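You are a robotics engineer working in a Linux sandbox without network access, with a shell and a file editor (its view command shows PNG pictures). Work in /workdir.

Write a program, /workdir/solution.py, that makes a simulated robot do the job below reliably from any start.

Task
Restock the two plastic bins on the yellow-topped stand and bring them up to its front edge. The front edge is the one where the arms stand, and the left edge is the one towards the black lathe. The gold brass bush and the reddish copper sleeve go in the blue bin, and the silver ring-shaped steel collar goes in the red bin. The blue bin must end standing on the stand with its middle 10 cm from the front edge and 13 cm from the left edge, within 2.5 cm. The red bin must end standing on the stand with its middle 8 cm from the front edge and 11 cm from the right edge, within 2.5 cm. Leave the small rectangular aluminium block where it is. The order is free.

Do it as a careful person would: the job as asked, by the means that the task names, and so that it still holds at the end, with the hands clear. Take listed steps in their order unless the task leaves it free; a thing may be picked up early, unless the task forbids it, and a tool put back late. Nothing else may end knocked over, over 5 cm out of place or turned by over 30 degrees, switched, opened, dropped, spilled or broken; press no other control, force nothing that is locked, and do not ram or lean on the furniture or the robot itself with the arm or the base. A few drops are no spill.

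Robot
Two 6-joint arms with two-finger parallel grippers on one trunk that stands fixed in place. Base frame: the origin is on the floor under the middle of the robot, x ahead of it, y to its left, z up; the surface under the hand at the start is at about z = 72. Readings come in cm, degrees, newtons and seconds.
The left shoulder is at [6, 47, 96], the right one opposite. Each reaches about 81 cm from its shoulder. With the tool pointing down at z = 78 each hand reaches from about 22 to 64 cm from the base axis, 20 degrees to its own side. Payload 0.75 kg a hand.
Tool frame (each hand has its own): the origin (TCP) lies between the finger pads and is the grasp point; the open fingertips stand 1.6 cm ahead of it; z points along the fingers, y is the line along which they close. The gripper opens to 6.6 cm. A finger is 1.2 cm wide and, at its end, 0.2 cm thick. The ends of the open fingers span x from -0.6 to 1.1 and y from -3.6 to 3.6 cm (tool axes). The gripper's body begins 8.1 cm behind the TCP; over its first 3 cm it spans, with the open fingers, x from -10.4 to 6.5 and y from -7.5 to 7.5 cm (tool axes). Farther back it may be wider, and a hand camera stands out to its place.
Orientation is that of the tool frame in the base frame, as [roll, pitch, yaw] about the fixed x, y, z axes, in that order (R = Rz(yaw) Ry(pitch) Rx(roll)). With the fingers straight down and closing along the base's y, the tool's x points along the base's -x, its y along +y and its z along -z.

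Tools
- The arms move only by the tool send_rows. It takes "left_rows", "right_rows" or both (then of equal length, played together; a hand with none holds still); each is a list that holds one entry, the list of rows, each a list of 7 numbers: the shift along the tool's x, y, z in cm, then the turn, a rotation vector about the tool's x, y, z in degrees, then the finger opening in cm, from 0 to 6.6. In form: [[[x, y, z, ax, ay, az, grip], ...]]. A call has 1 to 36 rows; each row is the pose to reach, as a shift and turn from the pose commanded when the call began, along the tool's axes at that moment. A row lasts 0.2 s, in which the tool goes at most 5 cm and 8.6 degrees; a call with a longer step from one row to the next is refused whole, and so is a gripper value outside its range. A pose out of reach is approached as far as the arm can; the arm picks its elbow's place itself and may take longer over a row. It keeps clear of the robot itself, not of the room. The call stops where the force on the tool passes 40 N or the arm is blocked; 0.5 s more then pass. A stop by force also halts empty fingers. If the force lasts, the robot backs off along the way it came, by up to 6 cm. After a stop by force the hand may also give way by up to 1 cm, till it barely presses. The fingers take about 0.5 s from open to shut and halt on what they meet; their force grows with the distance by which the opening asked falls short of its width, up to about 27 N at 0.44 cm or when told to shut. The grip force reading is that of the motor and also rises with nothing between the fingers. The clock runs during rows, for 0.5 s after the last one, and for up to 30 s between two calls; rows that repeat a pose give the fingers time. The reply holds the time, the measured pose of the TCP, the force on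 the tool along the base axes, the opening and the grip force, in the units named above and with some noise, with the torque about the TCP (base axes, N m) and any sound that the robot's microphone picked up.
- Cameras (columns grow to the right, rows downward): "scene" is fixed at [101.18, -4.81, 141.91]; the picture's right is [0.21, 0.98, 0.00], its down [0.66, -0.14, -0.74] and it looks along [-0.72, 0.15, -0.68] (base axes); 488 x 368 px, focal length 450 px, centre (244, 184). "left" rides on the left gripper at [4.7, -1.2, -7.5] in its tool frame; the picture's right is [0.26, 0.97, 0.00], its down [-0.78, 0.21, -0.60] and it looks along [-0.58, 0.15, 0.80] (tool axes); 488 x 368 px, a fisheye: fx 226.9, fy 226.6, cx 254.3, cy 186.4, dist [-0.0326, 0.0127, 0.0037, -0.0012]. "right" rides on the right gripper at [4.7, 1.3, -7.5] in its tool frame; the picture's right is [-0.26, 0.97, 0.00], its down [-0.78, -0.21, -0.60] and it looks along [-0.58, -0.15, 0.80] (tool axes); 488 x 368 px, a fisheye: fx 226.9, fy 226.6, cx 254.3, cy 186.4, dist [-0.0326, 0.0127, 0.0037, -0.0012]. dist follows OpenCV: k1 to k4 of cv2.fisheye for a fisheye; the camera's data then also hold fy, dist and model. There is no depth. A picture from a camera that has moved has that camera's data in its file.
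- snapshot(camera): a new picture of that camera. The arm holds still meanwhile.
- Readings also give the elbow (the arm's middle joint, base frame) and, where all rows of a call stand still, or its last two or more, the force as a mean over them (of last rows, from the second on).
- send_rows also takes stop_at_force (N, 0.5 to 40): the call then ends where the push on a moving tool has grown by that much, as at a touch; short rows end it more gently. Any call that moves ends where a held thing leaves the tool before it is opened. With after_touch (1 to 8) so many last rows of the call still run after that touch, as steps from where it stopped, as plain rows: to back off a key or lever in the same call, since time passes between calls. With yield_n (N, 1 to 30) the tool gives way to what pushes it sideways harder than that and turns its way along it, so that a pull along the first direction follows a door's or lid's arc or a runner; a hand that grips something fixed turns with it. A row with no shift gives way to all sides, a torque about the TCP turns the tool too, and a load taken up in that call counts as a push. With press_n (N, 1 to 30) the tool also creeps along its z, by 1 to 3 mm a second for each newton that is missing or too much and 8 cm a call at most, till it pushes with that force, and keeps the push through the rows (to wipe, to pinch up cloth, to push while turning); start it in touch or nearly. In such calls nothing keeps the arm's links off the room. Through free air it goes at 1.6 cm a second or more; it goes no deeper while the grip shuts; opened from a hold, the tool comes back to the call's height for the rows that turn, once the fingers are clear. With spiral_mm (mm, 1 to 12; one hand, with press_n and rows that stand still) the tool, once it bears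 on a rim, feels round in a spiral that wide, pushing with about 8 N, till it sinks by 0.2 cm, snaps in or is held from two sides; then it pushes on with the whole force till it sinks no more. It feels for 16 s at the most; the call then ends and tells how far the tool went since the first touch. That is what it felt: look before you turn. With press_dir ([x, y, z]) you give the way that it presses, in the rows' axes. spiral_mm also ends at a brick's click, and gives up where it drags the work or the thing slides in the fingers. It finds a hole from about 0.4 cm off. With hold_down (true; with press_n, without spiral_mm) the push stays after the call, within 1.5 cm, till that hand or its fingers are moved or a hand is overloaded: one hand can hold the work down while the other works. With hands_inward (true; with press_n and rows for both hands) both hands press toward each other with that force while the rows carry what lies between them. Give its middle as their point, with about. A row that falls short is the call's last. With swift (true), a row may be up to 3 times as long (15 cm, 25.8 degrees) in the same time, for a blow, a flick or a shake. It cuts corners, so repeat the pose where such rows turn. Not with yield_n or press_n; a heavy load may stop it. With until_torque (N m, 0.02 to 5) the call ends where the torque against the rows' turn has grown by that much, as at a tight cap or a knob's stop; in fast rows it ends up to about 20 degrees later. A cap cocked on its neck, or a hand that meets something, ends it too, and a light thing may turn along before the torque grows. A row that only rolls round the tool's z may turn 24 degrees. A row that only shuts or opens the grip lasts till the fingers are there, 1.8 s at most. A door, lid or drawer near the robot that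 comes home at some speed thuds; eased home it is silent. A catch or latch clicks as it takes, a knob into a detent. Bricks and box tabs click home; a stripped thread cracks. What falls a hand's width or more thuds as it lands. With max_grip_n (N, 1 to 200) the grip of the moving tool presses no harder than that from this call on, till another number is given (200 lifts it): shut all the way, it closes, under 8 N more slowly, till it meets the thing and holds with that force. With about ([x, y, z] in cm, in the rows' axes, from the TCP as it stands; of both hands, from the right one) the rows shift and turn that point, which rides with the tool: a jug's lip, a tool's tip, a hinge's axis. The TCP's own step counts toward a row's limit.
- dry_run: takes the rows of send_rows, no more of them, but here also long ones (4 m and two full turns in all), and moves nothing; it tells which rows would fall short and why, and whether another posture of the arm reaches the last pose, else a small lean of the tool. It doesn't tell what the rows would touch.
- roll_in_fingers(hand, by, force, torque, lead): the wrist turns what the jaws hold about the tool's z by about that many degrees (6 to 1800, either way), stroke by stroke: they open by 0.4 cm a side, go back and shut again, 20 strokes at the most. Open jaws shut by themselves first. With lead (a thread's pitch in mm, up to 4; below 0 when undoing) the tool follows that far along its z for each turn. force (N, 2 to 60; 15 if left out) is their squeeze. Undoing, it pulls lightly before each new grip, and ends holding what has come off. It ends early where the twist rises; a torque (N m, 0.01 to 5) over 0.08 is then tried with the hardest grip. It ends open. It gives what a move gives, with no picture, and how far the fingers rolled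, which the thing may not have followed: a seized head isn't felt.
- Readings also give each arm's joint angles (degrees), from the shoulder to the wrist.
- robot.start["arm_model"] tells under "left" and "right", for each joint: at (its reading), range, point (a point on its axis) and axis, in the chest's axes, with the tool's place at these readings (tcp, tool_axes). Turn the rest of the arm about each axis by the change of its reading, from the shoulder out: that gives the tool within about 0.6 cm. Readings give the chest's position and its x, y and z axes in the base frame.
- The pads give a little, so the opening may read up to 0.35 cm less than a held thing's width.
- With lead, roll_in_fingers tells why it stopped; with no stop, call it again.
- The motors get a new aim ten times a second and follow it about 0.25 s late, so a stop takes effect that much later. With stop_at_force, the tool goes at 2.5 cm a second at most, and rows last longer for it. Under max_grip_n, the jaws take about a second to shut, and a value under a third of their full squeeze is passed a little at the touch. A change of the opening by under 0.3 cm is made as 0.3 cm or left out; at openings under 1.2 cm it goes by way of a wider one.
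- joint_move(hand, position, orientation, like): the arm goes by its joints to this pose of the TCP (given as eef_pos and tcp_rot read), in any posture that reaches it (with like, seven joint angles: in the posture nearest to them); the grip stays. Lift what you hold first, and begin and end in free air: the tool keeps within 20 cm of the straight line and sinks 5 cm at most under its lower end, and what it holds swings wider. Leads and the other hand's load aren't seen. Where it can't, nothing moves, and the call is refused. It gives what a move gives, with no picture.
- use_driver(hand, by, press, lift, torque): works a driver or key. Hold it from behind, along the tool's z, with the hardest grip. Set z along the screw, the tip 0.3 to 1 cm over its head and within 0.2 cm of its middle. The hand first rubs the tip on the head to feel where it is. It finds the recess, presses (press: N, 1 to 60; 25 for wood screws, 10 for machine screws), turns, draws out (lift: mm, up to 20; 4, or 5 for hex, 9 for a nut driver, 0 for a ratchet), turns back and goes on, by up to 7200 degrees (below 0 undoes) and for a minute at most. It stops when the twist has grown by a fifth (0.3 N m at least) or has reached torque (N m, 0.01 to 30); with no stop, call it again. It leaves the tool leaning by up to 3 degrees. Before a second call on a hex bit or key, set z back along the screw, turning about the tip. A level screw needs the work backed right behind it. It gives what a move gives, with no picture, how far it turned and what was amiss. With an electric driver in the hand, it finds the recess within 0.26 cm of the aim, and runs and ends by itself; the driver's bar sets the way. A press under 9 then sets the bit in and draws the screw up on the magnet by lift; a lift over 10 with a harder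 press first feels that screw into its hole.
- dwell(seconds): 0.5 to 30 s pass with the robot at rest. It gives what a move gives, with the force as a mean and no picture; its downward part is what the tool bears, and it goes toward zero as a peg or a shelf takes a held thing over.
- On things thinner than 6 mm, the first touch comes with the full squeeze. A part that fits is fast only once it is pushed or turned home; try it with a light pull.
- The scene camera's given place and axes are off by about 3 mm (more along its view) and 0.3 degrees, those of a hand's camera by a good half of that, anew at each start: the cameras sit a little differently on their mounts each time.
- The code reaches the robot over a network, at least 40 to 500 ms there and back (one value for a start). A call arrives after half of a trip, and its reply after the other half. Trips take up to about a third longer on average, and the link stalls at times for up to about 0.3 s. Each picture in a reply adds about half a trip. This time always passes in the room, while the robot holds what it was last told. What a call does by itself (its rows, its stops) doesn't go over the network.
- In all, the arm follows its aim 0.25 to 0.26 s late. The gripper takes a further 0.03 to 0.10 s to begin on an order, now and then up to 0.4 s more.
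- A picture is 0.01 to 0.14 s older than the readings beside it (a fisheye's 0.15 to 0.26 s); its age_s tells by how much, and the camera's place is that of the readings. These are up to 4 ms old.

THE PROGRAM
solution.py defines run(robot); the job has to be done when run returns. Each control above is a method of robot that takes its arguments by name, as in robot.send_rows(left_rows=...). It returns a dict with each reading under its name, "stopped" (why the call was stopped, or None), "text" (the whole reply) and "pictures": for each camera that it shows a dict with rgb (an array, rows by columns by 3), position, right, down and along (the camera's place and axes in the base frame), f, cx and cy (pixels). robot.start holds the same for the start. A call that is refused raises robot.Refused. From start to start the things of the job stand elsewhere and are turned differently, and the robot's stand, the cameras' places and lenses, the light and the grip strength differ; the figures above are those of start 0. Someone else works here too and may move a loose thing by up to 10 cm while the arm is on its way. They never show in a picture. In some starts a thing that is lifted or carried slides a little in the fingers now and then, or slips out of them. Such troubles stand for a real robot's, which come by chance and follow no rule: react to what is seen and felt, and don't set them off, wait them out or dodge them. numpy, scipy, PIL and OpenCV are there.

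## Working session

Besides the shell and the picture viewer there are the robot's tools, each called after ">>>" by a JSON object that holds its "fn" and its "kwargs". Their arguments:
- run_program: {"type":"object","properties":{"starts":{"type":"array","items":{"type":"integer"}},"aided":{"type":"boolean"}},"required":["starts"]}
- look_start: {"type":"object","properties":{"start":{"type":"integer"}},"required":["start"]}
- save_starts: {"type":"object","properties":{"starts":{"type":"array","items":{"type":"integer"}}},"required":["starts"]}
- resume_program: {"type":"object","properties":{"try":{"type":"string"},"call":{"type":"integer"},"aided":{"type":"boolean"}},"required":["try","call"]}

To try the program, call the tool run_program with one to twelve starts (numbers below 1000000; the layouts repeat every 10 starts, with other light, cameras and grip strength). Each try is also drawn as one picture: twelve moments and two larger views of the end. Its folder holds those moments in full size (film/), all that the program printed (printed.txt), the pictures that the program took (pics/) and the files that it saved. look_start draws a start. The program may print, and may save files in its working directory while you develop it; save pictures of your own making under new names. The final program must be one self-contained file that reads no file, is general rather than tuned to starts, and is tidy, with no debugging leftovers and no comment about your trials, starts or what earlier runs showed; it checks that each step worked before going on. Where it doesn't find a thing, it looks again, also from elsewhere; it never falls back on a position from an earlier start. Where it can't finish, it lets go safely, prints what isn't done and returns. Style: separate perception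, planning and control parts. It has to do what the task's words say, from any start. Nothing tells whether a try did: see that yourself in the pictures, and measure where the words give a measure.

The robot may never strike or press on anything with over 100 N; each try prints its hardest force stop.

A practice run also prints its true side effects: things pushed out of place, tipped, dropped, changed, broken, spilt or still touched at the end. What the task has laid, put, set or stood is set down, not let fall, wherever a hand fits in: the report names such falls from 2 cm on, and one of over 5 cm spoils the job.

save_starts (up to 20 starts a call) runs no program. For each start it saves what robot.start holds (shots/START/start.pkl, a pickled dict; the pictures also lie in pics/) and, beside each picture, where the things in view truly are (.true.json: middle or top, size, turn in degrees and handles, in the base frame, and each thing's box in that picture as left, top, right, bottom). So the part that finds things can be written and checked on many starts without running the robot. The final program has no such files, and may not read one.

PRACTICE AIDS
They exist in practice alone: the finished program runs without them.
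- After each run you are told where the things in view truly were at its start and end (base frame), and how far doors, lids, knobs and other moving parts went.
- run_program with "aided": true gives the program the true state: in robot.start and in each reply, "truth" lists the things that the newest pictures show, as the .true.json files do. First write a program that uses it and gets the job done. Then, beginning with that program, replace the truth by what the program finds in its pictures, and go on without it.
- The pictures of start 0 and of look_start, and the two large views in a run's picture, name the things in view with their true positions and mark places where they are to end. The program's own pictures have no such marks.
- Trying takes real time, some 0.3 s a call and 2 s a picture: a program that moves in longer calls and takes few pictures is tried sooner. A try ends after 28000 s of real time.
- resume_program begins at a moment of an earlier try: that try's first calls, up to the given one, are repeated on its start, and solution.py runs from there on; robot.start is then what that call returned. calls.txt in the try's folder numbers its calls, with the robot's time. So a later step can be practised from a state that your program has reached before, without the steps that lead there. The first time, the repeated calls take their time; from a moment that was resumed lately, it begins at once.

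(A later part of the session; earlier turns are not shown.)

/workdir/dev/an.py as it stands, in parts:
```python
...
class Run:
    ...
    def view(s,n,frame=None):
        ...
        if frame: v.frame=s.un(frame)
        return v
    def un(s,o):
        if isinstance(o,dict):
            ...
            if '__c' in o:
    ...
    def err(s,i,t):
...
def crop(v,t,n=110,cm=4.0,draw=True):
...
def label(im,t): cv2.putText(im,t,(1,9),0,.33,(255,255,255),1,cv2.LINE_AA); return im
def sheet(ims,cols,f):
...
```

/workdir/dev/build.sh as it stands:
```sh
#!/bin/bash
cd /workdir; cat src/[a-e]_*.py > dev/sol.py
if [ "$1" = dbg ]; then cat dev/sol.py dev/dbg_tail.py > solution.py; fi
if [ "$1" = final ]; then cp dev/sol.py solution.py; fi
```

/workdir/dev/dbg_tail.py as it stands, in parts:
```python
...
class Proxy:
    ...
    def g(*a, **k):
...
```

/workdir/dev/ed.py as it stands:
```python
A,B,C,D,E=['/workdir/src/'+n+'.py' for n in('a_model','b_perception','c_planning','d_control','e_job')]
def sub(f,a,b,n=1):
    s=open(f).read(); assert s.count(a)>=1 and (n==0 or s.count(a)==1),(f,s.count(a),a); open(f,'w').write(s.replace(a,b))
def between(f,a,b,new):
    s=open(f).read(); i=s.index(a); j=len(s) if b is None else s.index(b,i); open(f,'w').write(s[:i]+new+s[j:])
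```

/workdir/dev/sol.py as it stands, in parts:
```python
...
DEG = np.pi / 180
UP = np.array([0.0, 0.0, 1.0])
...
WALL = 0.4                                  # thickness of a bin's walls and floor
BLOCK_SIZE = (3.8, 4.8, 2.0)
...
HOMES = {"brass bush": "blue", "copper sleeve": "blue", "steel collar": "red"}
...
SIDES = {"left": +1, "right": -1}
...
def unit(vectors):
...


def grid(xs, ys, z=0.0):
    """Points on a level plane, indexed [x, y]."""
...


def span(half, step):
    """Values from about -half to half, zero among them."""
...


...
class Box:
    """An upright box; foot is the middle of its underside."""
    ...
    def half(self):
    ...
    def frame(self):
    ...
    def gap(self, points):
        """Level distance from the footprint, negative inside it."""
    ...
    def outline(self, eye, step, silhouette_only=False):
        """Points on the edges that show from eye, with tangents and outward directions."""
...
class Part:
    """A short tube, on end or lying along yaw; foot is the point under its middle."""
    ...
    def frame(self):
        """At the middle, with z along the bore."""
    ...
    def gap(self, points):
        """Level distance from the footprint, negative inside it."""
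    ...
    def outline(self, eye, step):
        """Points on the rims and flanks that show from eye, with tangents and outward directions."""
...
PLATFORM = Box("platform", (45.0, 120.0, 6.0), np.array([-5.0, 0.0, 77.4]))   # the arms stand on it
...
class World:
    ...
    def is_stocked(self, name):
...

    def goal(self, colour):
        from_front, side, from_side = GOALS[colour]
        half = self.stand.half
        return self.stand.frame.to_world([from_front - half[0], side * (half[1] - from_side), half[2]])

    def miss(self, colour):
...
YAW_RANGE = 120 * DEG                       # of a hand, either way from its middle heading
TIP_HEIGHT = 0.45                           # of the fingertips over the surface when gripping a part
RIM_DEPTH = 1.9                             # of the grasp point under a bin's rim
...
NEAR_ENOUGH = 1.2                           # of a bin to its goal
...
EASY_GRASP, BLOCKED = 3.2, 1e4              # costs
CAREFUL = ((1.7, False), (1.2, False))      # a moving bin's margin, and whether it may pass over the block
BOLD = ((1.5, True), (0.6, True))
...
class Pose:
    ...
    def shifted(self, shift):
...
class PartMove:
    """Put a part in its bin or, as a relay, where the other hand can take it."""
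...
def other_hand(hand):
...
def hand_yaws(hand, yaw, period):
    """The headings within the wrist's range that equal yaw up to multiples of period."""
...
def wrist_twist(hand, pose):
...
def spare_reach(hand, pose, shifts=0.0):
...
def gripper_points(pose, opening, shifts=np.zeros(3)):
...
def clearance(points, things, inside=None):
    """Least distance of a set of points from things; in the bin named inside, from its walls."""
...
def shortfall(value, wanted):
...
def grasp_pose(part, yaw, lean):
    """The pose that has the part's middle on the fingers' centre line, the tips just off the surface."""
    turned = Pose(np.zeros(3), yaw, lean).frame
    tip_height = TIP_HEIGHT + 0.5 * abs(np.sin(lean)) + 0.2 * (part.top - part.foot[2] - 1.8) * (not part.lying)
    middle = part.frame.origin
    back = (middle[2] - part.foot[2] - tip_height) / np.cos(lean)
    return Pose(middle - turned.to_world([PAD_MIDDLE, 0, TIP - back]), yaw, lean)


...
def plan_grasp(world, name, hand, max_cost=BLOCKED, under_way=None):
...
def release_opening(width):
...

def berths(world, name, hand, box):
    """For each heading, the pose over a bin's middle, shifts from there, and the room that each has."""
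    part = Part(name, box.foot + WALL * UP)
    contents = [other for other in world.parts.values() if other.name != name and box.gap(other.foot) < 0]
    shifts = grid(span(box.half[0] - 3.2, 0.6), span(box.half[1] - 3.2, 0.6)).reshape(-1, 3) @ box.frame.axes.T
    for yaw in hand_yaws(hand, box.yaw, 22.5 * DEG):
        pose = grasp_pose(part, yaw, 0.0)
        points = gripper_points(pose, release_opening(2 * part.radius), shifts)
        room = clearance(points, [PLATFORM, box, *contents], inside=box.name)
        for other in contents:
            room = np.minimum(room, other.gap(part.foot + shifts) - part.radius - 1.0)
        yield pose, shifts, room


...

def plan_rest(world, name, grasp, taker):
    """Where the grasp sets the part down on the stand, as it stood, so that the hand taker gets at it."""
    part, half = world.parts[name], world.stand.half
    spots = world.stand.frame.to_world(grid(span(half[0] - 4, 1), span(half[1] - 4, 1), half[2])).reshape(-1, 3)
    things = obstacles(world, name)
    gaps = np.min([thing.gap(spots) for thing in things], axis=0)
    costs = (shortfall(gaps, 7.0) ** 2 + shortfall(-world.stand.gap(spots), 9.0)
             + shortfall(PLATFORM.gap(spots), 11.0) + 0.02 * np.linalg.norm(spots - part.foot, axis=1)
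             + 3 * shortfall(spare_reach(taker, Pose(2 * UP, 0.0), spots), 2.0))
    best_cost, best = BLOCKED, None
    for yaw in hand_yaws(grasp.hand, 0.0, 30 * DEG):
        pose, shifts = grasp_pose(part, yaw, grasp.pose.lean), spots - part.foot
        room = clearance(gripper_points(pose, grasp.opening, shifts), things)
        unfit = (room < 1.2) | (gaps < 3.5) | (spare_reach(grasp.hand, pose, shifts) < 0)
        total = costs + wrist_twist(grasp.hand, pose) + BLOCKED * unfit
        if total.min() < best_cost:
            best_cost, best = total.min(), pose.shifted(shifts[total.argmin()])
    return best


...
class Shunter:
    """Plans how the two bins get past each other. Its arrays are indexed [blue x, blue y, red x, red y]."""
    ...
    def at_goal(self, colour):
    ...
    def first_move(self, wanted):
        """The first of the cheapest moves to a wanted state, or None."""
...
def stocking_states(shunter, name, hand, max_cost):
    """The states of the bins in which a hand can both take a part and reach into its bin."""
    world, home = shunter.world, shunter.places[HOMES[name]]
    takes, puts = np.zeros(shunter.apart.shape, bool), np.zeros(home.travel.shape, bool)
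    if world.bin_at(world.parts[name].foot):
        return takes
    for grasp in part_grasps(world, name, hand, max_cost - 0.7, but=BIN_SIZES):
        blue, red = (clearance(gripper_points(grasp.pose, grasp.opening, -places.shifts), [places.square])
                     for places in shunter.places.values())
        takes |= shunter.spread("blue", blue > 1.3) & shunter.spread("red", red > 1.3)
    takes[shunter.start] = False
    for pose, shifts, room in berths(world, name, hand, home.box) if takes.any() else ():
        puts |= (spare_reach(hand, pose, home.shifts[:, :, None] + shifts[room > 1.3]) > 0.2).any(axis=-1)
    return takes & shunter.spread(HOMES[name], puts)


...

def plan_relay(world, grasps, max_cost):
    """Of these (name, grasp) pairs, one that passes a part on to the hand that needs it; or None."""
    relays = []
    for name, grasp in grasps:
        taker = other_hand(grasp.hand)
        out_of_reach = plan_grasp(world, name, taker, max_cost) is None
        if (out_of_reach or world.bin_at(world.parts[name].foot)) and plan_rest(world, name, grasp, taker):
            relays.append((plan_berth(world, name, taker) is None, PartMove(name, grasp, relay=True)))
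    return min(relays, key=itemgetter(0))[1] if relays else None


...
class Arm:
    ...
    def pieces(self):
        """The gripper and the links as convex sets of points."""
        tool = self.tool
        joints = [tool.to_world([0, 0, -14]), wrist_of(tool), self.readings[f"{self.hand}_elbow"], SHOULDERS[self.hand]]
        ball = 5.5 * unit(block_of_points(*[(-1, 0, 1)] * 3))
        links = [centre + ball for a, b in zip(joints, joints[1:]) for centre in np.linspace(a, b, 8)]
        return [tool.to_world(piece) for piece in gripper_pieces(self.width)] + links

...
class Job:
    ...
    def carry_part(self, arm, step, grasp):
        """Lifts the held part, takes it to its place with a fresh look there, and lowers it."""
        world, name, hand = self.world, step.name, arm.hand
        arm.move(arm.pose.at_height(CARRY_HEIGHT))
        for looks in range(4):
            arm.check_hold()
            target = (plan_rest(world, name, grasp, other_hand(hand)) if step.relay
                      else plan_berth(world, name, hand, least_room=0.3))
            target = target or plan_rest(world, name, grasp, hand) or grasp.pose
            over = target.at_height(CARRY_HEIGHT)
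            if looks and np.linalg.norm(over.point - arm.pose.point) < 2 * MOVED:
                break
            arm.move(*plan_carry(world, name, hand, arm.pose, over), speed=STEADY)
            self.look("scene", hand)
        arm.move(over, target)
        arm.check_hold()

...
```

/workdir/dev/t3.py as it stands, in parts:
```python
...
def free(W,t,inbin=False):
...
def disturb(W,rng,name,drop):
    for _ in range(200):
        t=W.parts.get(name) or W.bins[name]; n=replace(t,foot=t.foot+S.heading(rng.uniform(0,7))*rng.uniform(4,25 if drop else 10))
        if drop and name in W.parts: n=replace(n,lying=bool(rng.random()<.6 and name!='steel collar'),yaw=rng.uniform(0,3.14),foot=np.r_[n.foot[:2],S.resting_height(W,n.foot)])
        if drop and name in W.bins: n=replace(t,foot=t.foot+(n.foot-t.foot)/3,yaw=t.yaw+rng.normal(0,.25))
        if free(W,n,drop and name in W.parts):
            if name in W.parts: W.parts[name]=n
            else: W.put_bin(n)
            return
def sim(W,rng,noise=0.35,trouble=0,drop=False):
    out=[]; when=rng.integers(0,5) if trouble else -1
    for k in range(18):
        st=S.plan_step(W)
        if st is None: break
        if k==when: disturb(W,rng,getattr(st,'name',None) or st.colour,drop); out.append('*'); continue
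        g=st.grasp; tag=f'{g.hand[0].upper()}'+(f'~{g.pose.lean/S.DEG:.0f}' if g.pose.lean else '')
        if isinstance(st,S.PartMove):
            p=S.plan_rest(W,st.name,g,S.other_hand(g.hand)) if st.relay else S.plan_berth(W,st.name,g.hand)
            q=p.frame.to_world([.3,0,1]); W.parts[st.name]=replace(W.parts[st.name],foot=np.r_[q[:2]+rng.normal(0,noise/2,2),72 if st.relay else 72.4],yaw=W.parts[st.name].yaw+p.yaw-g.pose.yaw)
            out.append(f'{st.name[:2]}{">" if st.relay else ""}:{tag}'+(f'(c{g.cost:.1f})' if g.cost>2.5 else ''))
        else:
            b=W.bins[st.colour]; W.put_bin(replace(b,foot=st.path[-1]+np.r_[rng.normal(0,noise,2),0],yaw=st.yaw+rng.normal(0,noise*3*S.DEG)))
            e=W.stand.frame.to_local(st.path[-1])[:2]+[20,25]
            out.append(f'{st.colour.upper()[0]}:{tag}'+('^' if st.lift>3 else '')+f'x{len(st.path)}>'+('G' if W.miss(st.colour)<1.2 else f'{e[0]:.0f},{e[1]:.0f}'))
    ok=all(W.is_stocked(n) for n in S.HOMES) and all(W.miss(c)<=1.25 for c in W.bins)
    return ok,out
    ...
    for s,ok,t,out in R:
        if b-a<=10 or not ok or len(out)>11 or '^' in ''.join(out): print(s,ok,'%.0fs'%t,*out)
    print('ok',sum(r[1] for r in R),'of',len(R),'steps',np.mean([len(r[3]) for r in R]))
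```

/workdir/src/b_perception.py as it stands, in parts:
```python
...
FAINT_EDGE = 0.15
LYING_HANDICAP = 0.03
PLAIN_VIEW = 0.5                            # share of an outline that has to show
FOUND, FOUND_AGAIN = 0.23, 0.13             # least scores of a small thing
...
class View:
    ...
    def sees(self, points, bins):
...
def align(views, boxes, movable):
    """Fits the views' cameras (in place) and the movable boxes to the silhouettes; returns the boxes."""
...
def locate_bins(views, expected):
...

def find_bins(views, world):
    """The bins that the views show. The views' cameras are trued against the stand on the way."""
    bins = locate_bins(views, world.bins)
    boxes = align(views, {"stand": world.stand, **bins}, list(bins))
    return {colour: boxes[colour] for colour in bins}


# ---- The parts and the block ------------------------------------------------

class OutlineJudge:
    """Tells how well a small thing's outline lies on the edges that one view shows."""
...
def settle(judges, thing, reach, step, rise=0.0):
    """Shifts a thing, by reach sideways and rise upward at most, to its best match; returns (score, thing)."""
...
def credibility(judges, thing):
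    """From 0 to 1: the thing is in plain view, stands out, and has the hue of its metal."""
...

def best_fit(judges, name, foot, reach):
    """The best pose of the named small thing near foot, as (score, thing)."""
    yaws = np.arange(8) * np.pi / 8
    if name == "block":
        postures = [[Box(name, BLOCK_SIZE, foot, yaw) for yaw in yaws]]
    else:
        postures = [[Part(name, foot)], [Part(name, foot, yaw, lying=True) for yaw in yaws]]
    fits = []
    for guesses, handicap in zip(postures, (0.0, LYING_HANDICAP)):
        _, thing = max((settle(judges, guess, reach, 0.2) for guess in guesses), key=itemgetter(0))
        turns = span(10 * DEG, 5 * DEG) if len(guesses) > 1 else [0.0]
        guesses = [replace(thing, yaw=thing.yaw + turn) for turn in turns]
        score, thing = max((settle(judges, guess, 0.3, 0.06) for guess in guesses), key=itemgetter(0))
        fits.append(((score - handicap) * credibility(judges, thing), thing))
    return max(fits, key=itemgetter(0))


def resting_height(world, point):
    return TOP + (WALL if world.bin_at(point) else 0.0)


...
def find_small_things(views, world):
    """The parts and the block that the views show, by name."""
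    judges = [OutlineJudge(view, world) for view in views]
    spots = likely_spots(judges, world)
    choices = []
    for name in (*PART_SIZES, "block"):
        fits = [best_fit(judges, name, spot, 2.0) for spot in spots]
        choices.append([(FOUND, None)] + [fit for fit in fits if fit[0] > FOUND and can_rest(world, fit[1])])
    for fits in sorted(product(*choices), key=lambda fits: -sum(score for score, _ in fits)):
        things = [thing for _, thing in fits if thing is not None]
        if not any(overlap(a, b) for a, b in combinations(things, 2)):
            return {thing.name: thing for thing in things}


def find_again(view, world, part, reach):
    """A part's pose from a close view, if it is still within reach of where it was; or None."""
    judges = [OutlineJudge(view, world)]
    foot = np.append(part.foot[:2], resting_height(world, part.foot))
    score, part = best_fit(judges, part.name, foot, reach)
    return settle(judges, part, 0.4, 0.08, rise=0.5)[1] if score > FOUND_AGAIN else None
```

View /workdir/v/a.png

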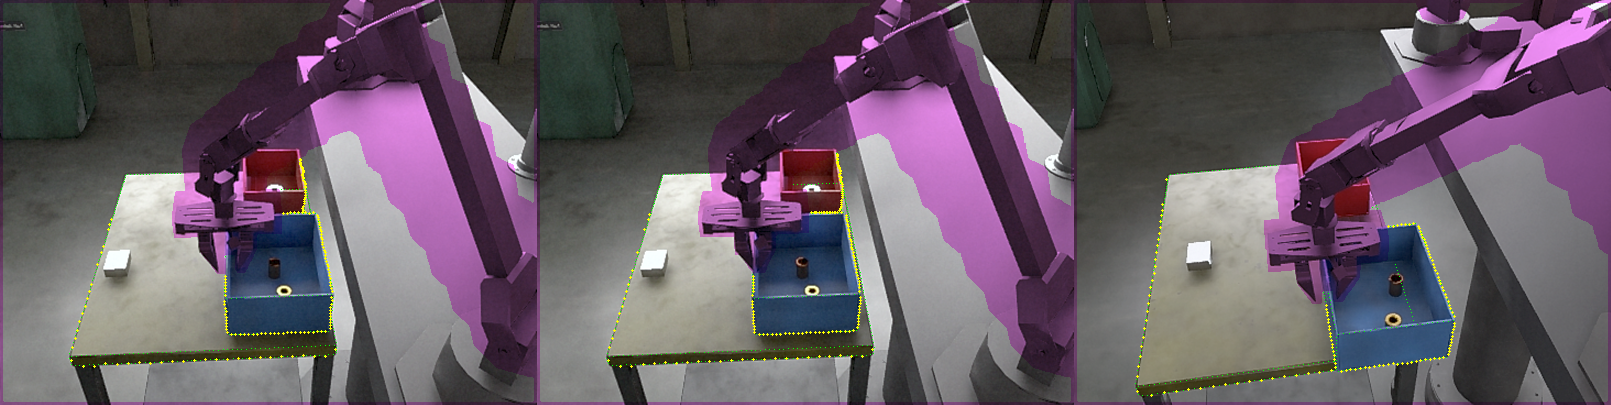

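```bash
cd /workdir/dev && python - <<'X'
from ed import *
between(B,"def find_bins(","# ---- The parts and the block",'''def share_in_view(view, box, bins):
    points = box.outline(view.frame.origin, 1.0, silhouette_only=True)[0]
    return view.sees(points, [other for other in bins if other is not box]).sum() / max(len(points), 1)


def find_bins(views, world):
    """The bins; one that is mostly hidden stays where it was. The views' cameras are trued on the way."""
    bins = locate_bins(views, world.bins)
    movable = [colour for colour, box in bins.items() if box is not world.bins.get(colour)
               or max(share_in_view(view, box, bins.values()) for view in views) > 0.4]
    boxes = align(views, {"stand": world.stand, **bins}, movable)
    return {colour: boxes[colour] for colour in bins}


''')
sub(D,"ball = 5.5 *","ball = 4.8 *")
sub(C,"TIP_HEIGHT = 0.45  ","TIP_HEIGHT = 0.35  ")
sub(C," + 0.2 * (part.top - part.foot[2] - 1.8) * (not part.lying)","")
between(C,"def berths(","def plan_rest(",'''def berths(world, name, hand):
    """For each heading and lean: the pose in the middle of a part's bin, shifts from there, and their room."""
    box = world.bins[HOMES[name]]
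    part = Part(name, box.foot + WALL * UP)
    contents = [other for other in world.parts.values() if other.name != name and box.gap(other.foot) < 0]
    shifts = grid(*(span(half - 3, 1.0) for half in box.half[:2])).reshape(-1, 3) @ box.frame.axes.T
    for yaw, lean in product(hand_yaws(hand, box.yaw, 22.5 * DEG), (0, 10 * DEG, 18 * DEG)):
        pose = grasp_pose(part, yaw, lean)
        points = gripper_points(pose, release_opening(2 * part.radius), shifts)
        room = clearance(points, [PLATFORM, box, *contents], inside=box.name)
        for other in contents:
            room = np.minimum(room, other.gap(part.foot + shifts) - part.radius - 0.5)
        yield pose, shifts, room


def plan_berth(world, name, grasp, least_room):
    """Where the grasp sets the part down in its bin, or None if the hand doesn't reach in."""
    best_cost, best = BLOCKED, None
    for pose, shifts, room in berths(world, name, grasp.hand):
        spare = spare_reach(grasp.hand, pose, shifts)
        costs = (shortfall(room, 2.2) ** 2 + 0.2 * shortfall(spare, 2.0) + 0.2 * wrist_twist(grasp.hand, pose)
                 + 2 * abs(pose.lean - grasp.pose.lean)
                 + BLOCKED * ((room < least_room) | (spare < least_room - 1.0)))
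        if costs.min() < best_cost:
            best_cost, best = costs.min(), pose.shifted(shifts[costs.argmin()])
    return best


''')
sub(C,"berths(world, name, hand, home.box) if","berths(world, name, hand) if")
between(C,"def plan_relay(",None,'''def open_grasps(world, max_cost):
    """(name, grasp) for the parts that are still to be stocked, the easiest first."""
    pairs = [(name, grasp) for name, hand in product(world.loose_parts(), SIDES)
             if (grasp := plan_grasp(world, name, hand, max_cost))]
    return sorted(pairs, key=lambda pair: pair[1].cost)


def plan_relay(world, grasps, max_cost):
    """Of these grasps, one that passes a part on to the hand that doesn't reach it; or None."""
    for name, grasp in grasps:
        taker = other_hand(grasp.hand)
        if (plan_grasp(world, name, taker, max_cost) is None and plan_rest(world, name, grasp, taker)
                and plan_berth(world, name, replace(grasp, hand=taker), 1.0)):
            return PartMove(name, grasp, relay=True)
    return None


def plan_stocking(world, max_cost, least_room, manners):
    """The next step towards having the parts in their bins, within these limits; or None."""
    grasps = open_grasps(world, max_cost)
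    for name, grasp in grasps:
        if plan_berth(world, name, grasp, least_room):
            return PartMove(name, grasp)
    relay = plan_relay(world, grasps, max_cost)
    for manner in manners if world.loose_parts() else ():
        shunter = Shunter(world, *manner)
        states = [stocking_states(shunter, *pair, max_cost) for pair in product(world.loose_parts(), SIDES)]
        move = shunter.first_move(np.any(states, axis=0))
        if move:
            return relay if relay and move.moves_left > 0 else move
    return relay


def plan_clearing(world):
    """A move of a part out of a tight spot into the open, or None."""
    for name, grasp in open_grasps(world, BLOCKED):
        rest = plan_rest(world, name, grasp, other_hand(grasp.hand))
        if rest and np.linalg.norm(rest.point - grasp.pose.point) > 4:
            return PartMove(name, grasp, relay=True)
    return None


def plan_delivery(world):
    """The next step towards having the bins at their goals, or None."""
    if all(world.miss(colour) <= NEAR_ENOUGH for colour in world.bins):
        return None
    for manner in CAREFUL + BOLD:
        shunter = Shunter(world, *manner)
        move = shunter.first_move(shunter.at_goal("blue") & shunter.at_goal("red"))
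        if move:
            return move
    return None


def plan_step(world):
    """The next move: stocking comes before delivery, and roomy ways before tight ones."""
    return (plan_stocking(world, EASY_GRASP, 1.0, CAREFUL) or plan_stocking(world, BLOCKED, 0.5, CAREFUL)
            or plan_clearing(world) or plan_stocking(world, BLOCKED, 0.5, BOLD) or plan_delivery(world))
''')
sub(A,'''    def goal(self''','''    def loose_parts(self):
        return [name for name in self.parts if not self.is_stocked(name)]

    def goal(self''')
sub(E,"plan_berth(world, name, hand, least_room=0.3)","plan_berth(world, name, grasp, least_room=0.0)")
sub('t3.py',"S.plan_berth(W,st.name,g.hand)","S.plan_berth(W,st.name,g,0)")
sub('t3.py',"        if drop and name in W.bins:","""        if drop==2 and name in W.parts:
            d=S.unit(n.foot-t.foot)*[1,1,0]; n=replace(n,foot=t.foot)
            while free(W,replace(n,foot=n.foot+.3*d)): n=replace(n,foot=n.foot+.3*d)
            n=replace(n,foot=n.foot-d*rng.uniform(0,1)**2*3)
        if drop and name in W.bins:""")
sub('t3.py',"if k==when: disturb(","if k==when and drop==2 and isinstance(st,S.BinMove): when+=1\n        if k==when: disturb(")
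sub('t3.py'," or '^' in ''.join(out)","")
X
./build.sh dbg; export OMP_NUM_THREADS=1 OPENBLAS_NUM_THREADS=1; python t3.py 0 10 0 0; python t3.py 200 280 1 2
```

```text
0 True 8s st:L~16 B:Rx1>17,14 co:L br:L B:Lx2>9,38 R:Lx4>G B:Lx1>G
1 True 5s co:L br:L st:L B:Lx2>6,40 R:Lx3>G B:Lx1>G
2 True 5s br:R co:R~8 st:L~32 B:Rx3>5,34 R:L~12x4>G B:Lx1>G
3 True 7s br:R st:L~8 co:R~16 R:Lx2>3,11 B:Rx4>G R:Rx1>G
4 True 13s st:L~24 B:R~22x1>26,9 co:R~24 B:Rx2>11,21 br:L B:Lx1>5,41 R:L~12x3>G B:Lx1>G
5 True 8s co:R br:R~16 st:L~32 R:L~12x2>2,9 B:R~22x3>G R:Rx1>G
6 True 6s br:R~8 st:L~24 co:R~32 R:L~22x3>7,12 B:R~12x5>G R:Rx1>G
7 True 10s st:L B:R~12x3>22,20 br:L co:L~-16 B:Lx2>9,38 R:Lx4>G B:Lx1>G
8 True 6s st:L co:R~24 br:R~24 R:Lx2>3,13 B:L~22x3>G R:Rx1>G
9 True 11s co:R~16 st:L~-16 B:Rx1>18,17 br:L B:Lx2>9,37 R:L~12x4>G B:Lx1>G
ok 10 of 10 steps 6.5
ok 80 of 80 steps 7.35
```

```bash
cd /workdir/dev && python - <<'X'
from ed import *
between(B,"def best_fit(","def resting_height",'''def postures(name, foot):
    """The ways in which the named small thing can rest at foot, each as a list of its turns."""
    yaws = np.arange(8) * np.pi / 8
    if name == "block":
        return [[Box(name, BLOCK_SIZE, foot, yaw) for yaw in yaws]]
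    return [[Part(name, foot)], [Part(name, foot, yaw, lying=True) for yaw in yaws]]


def best_fit(judges, guesses, reach):
    """The best pose within reach of some guesses, as (score, thing)."""
    _, thing = max((settle(judges, guess, reach, 0.2) for guess in guesses), key=itemgetter(0))
    turns = span(10 * DEG, 5 * DEG) if len(guesses) > 1 else [0.0]
    fits = [settle(judges, replace(thing, yaw=thing.yaw + turn), 0.3, 0.06) for turn in turns]
    score, thing = max(fits, key=itemgetter(0))
    return (score - TURN_HANDICAP * (len(turns) > 1)) * credibility(judges, thing), thing


''')
sub(B,"LYING_HANDICAP = 0.03\n","TURN_HANDICAP = 0.03                        # a shape that may be turned fits that much better by chance\n")
sub(B,"[best_fit(judges, name, spot, 2.0) for spot in spots]","[best_fit(judges, guesses, 2.0) for spot in spots for guesses in postures(name, spot)]")
sub(B,"    score, part = best_fit(judges, part.name, foot, reach)\n    return settle(judges, part,","""    fits = [best_fit(judges, guesses, reach) for guesses in postures(part.name, foot)]
    score, found = max(fits, key=lambda fit: fit[0] + 0.06 * (fit[1].lying == part.lying))
    return settle(judges, found,""")
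X
./build.sh dbg; cat > eva.py <<'E'
from an import *
from multiprocessing import Pool
cv2.setNumThreads(1)
def work(d):
    r=Run(d); out=[]
    for i,e in enumerate(r.L):
        if e[:2]!=('fn','find_again') or (d=='005_start6' and i>200) or (d=='005_start9' and 110<i<140): continue
        v,W,p,reach=r.un(e[2]); J=[S.OutlineJudge(v,W)]; T=r.T[i][p.name]
        ly=abs(np.diff(T['foot_top_z'])[0]-p.length)>.2 or (d=='006_start10' and 350<i<380) or (p.name=='brass bush' and p.lying)
        F=[S.best_fit(J,g,reach) for g in S.postures(p.name,np.r_[p.foot[:2],S.resting_height(W,p.foot)])]; ly=int(ly)
        there=r.err(i,p)<1.8
        out.append((there,F[ly][0],F[1-ly][0],[label(crop(v,F[k][1],130),f'{d[2]}.{d[9:]}#{i} {100*F[k][0]:.0f} c{100*S.credibility(J,F[k][1]):.0f}') for k in(ly,1-ly)],e[3]['foot'][2]-72 if e[3] else 0))
    return out
if __name__=='__main__':
    with Pool(2) as p: O=sum(p.map(work,[d.split('/')[-1] for d in sorted(glob.glob('/workdir/runs/'+sys.argv[1]))],1),[])
    G=[o for o in O if o[0]]; H=[o for o in O if not o[0]]
    print(len(G),'true',np.percentile([o[1] for o in G],[0,2,10,50]),'margin',np.percentile([o[1]-o[2] for o in G],[0,2,10,50]),'absent',np.sort([max(o[1:3]) for o in H]),'z',np.percentile([o[4] for o in G],[5,50,95]))
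    sheet([o[3][0] for o in sorted(G,key=lambda o:o[1])[:8]]+[im for o in sorted(G,key=lambda o:o[1]-o[2])[:8] for im in o[3]],8,'a.png')
E
export OMP_NUM_THREADS=1 OPENBLAS_NUM_THREADS=1; python eva.py '00[456]*'
```

```text
218 true [ 0.12  0.24  0.37  0.50] margin [-0.12  0.08  0.15  0.27] absent [ 0.00  0.00  0.00  0.02  0.02  0.03] z [-0.48 -0.24  0.08]
```

View /workdir/v/a.png

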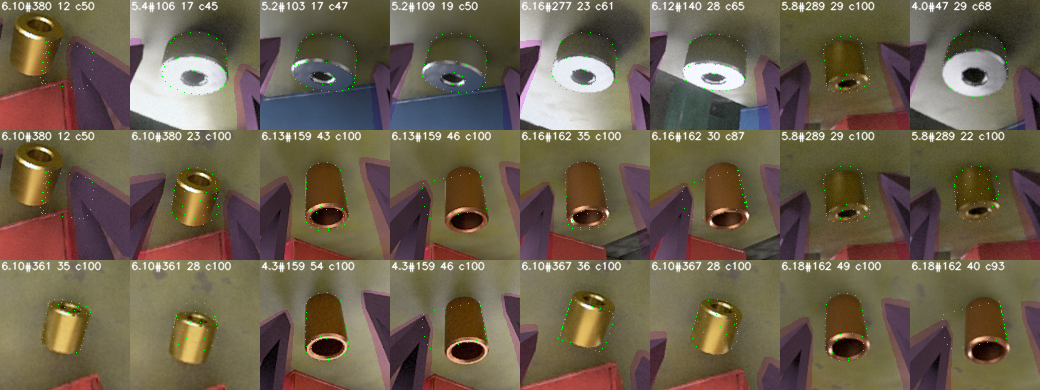

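```bash
cd /workdir; ls; ls dev src; wc -l src/*.py; cat dev/build.sh
```

```text
dev
pics
runs
shots
solution.py
src
start0
v
dev:
an.py
build.sh
dbg_tail.py
ed.py
eva.py
evb.py
exp_base.py
feat.pkl
feat.py
lag.py
lib.py
mont.py
sol.py
t1.py
t2.py
t3.py
tail.py
tr.py

src:
a_model.py
b_perception.py
c_planning.py
d_control.py
e_job.py
  282 src/a_model.py
  410 src/b_perception.py
  524 src/c_planning.py
  210 src/d_control.py
  244 src/e_job.py
 1670 total
#!/bin/bash
cd /workdir; cat src/[a-e]_*.py > dev/sol.py
if [ "$1" = dbg ]; then cat dev/sol.py dev/dbg_tail.py > solution.py; fi
if [ "$1" = final ]; then cp dev/sol.py solution.py; fi
```

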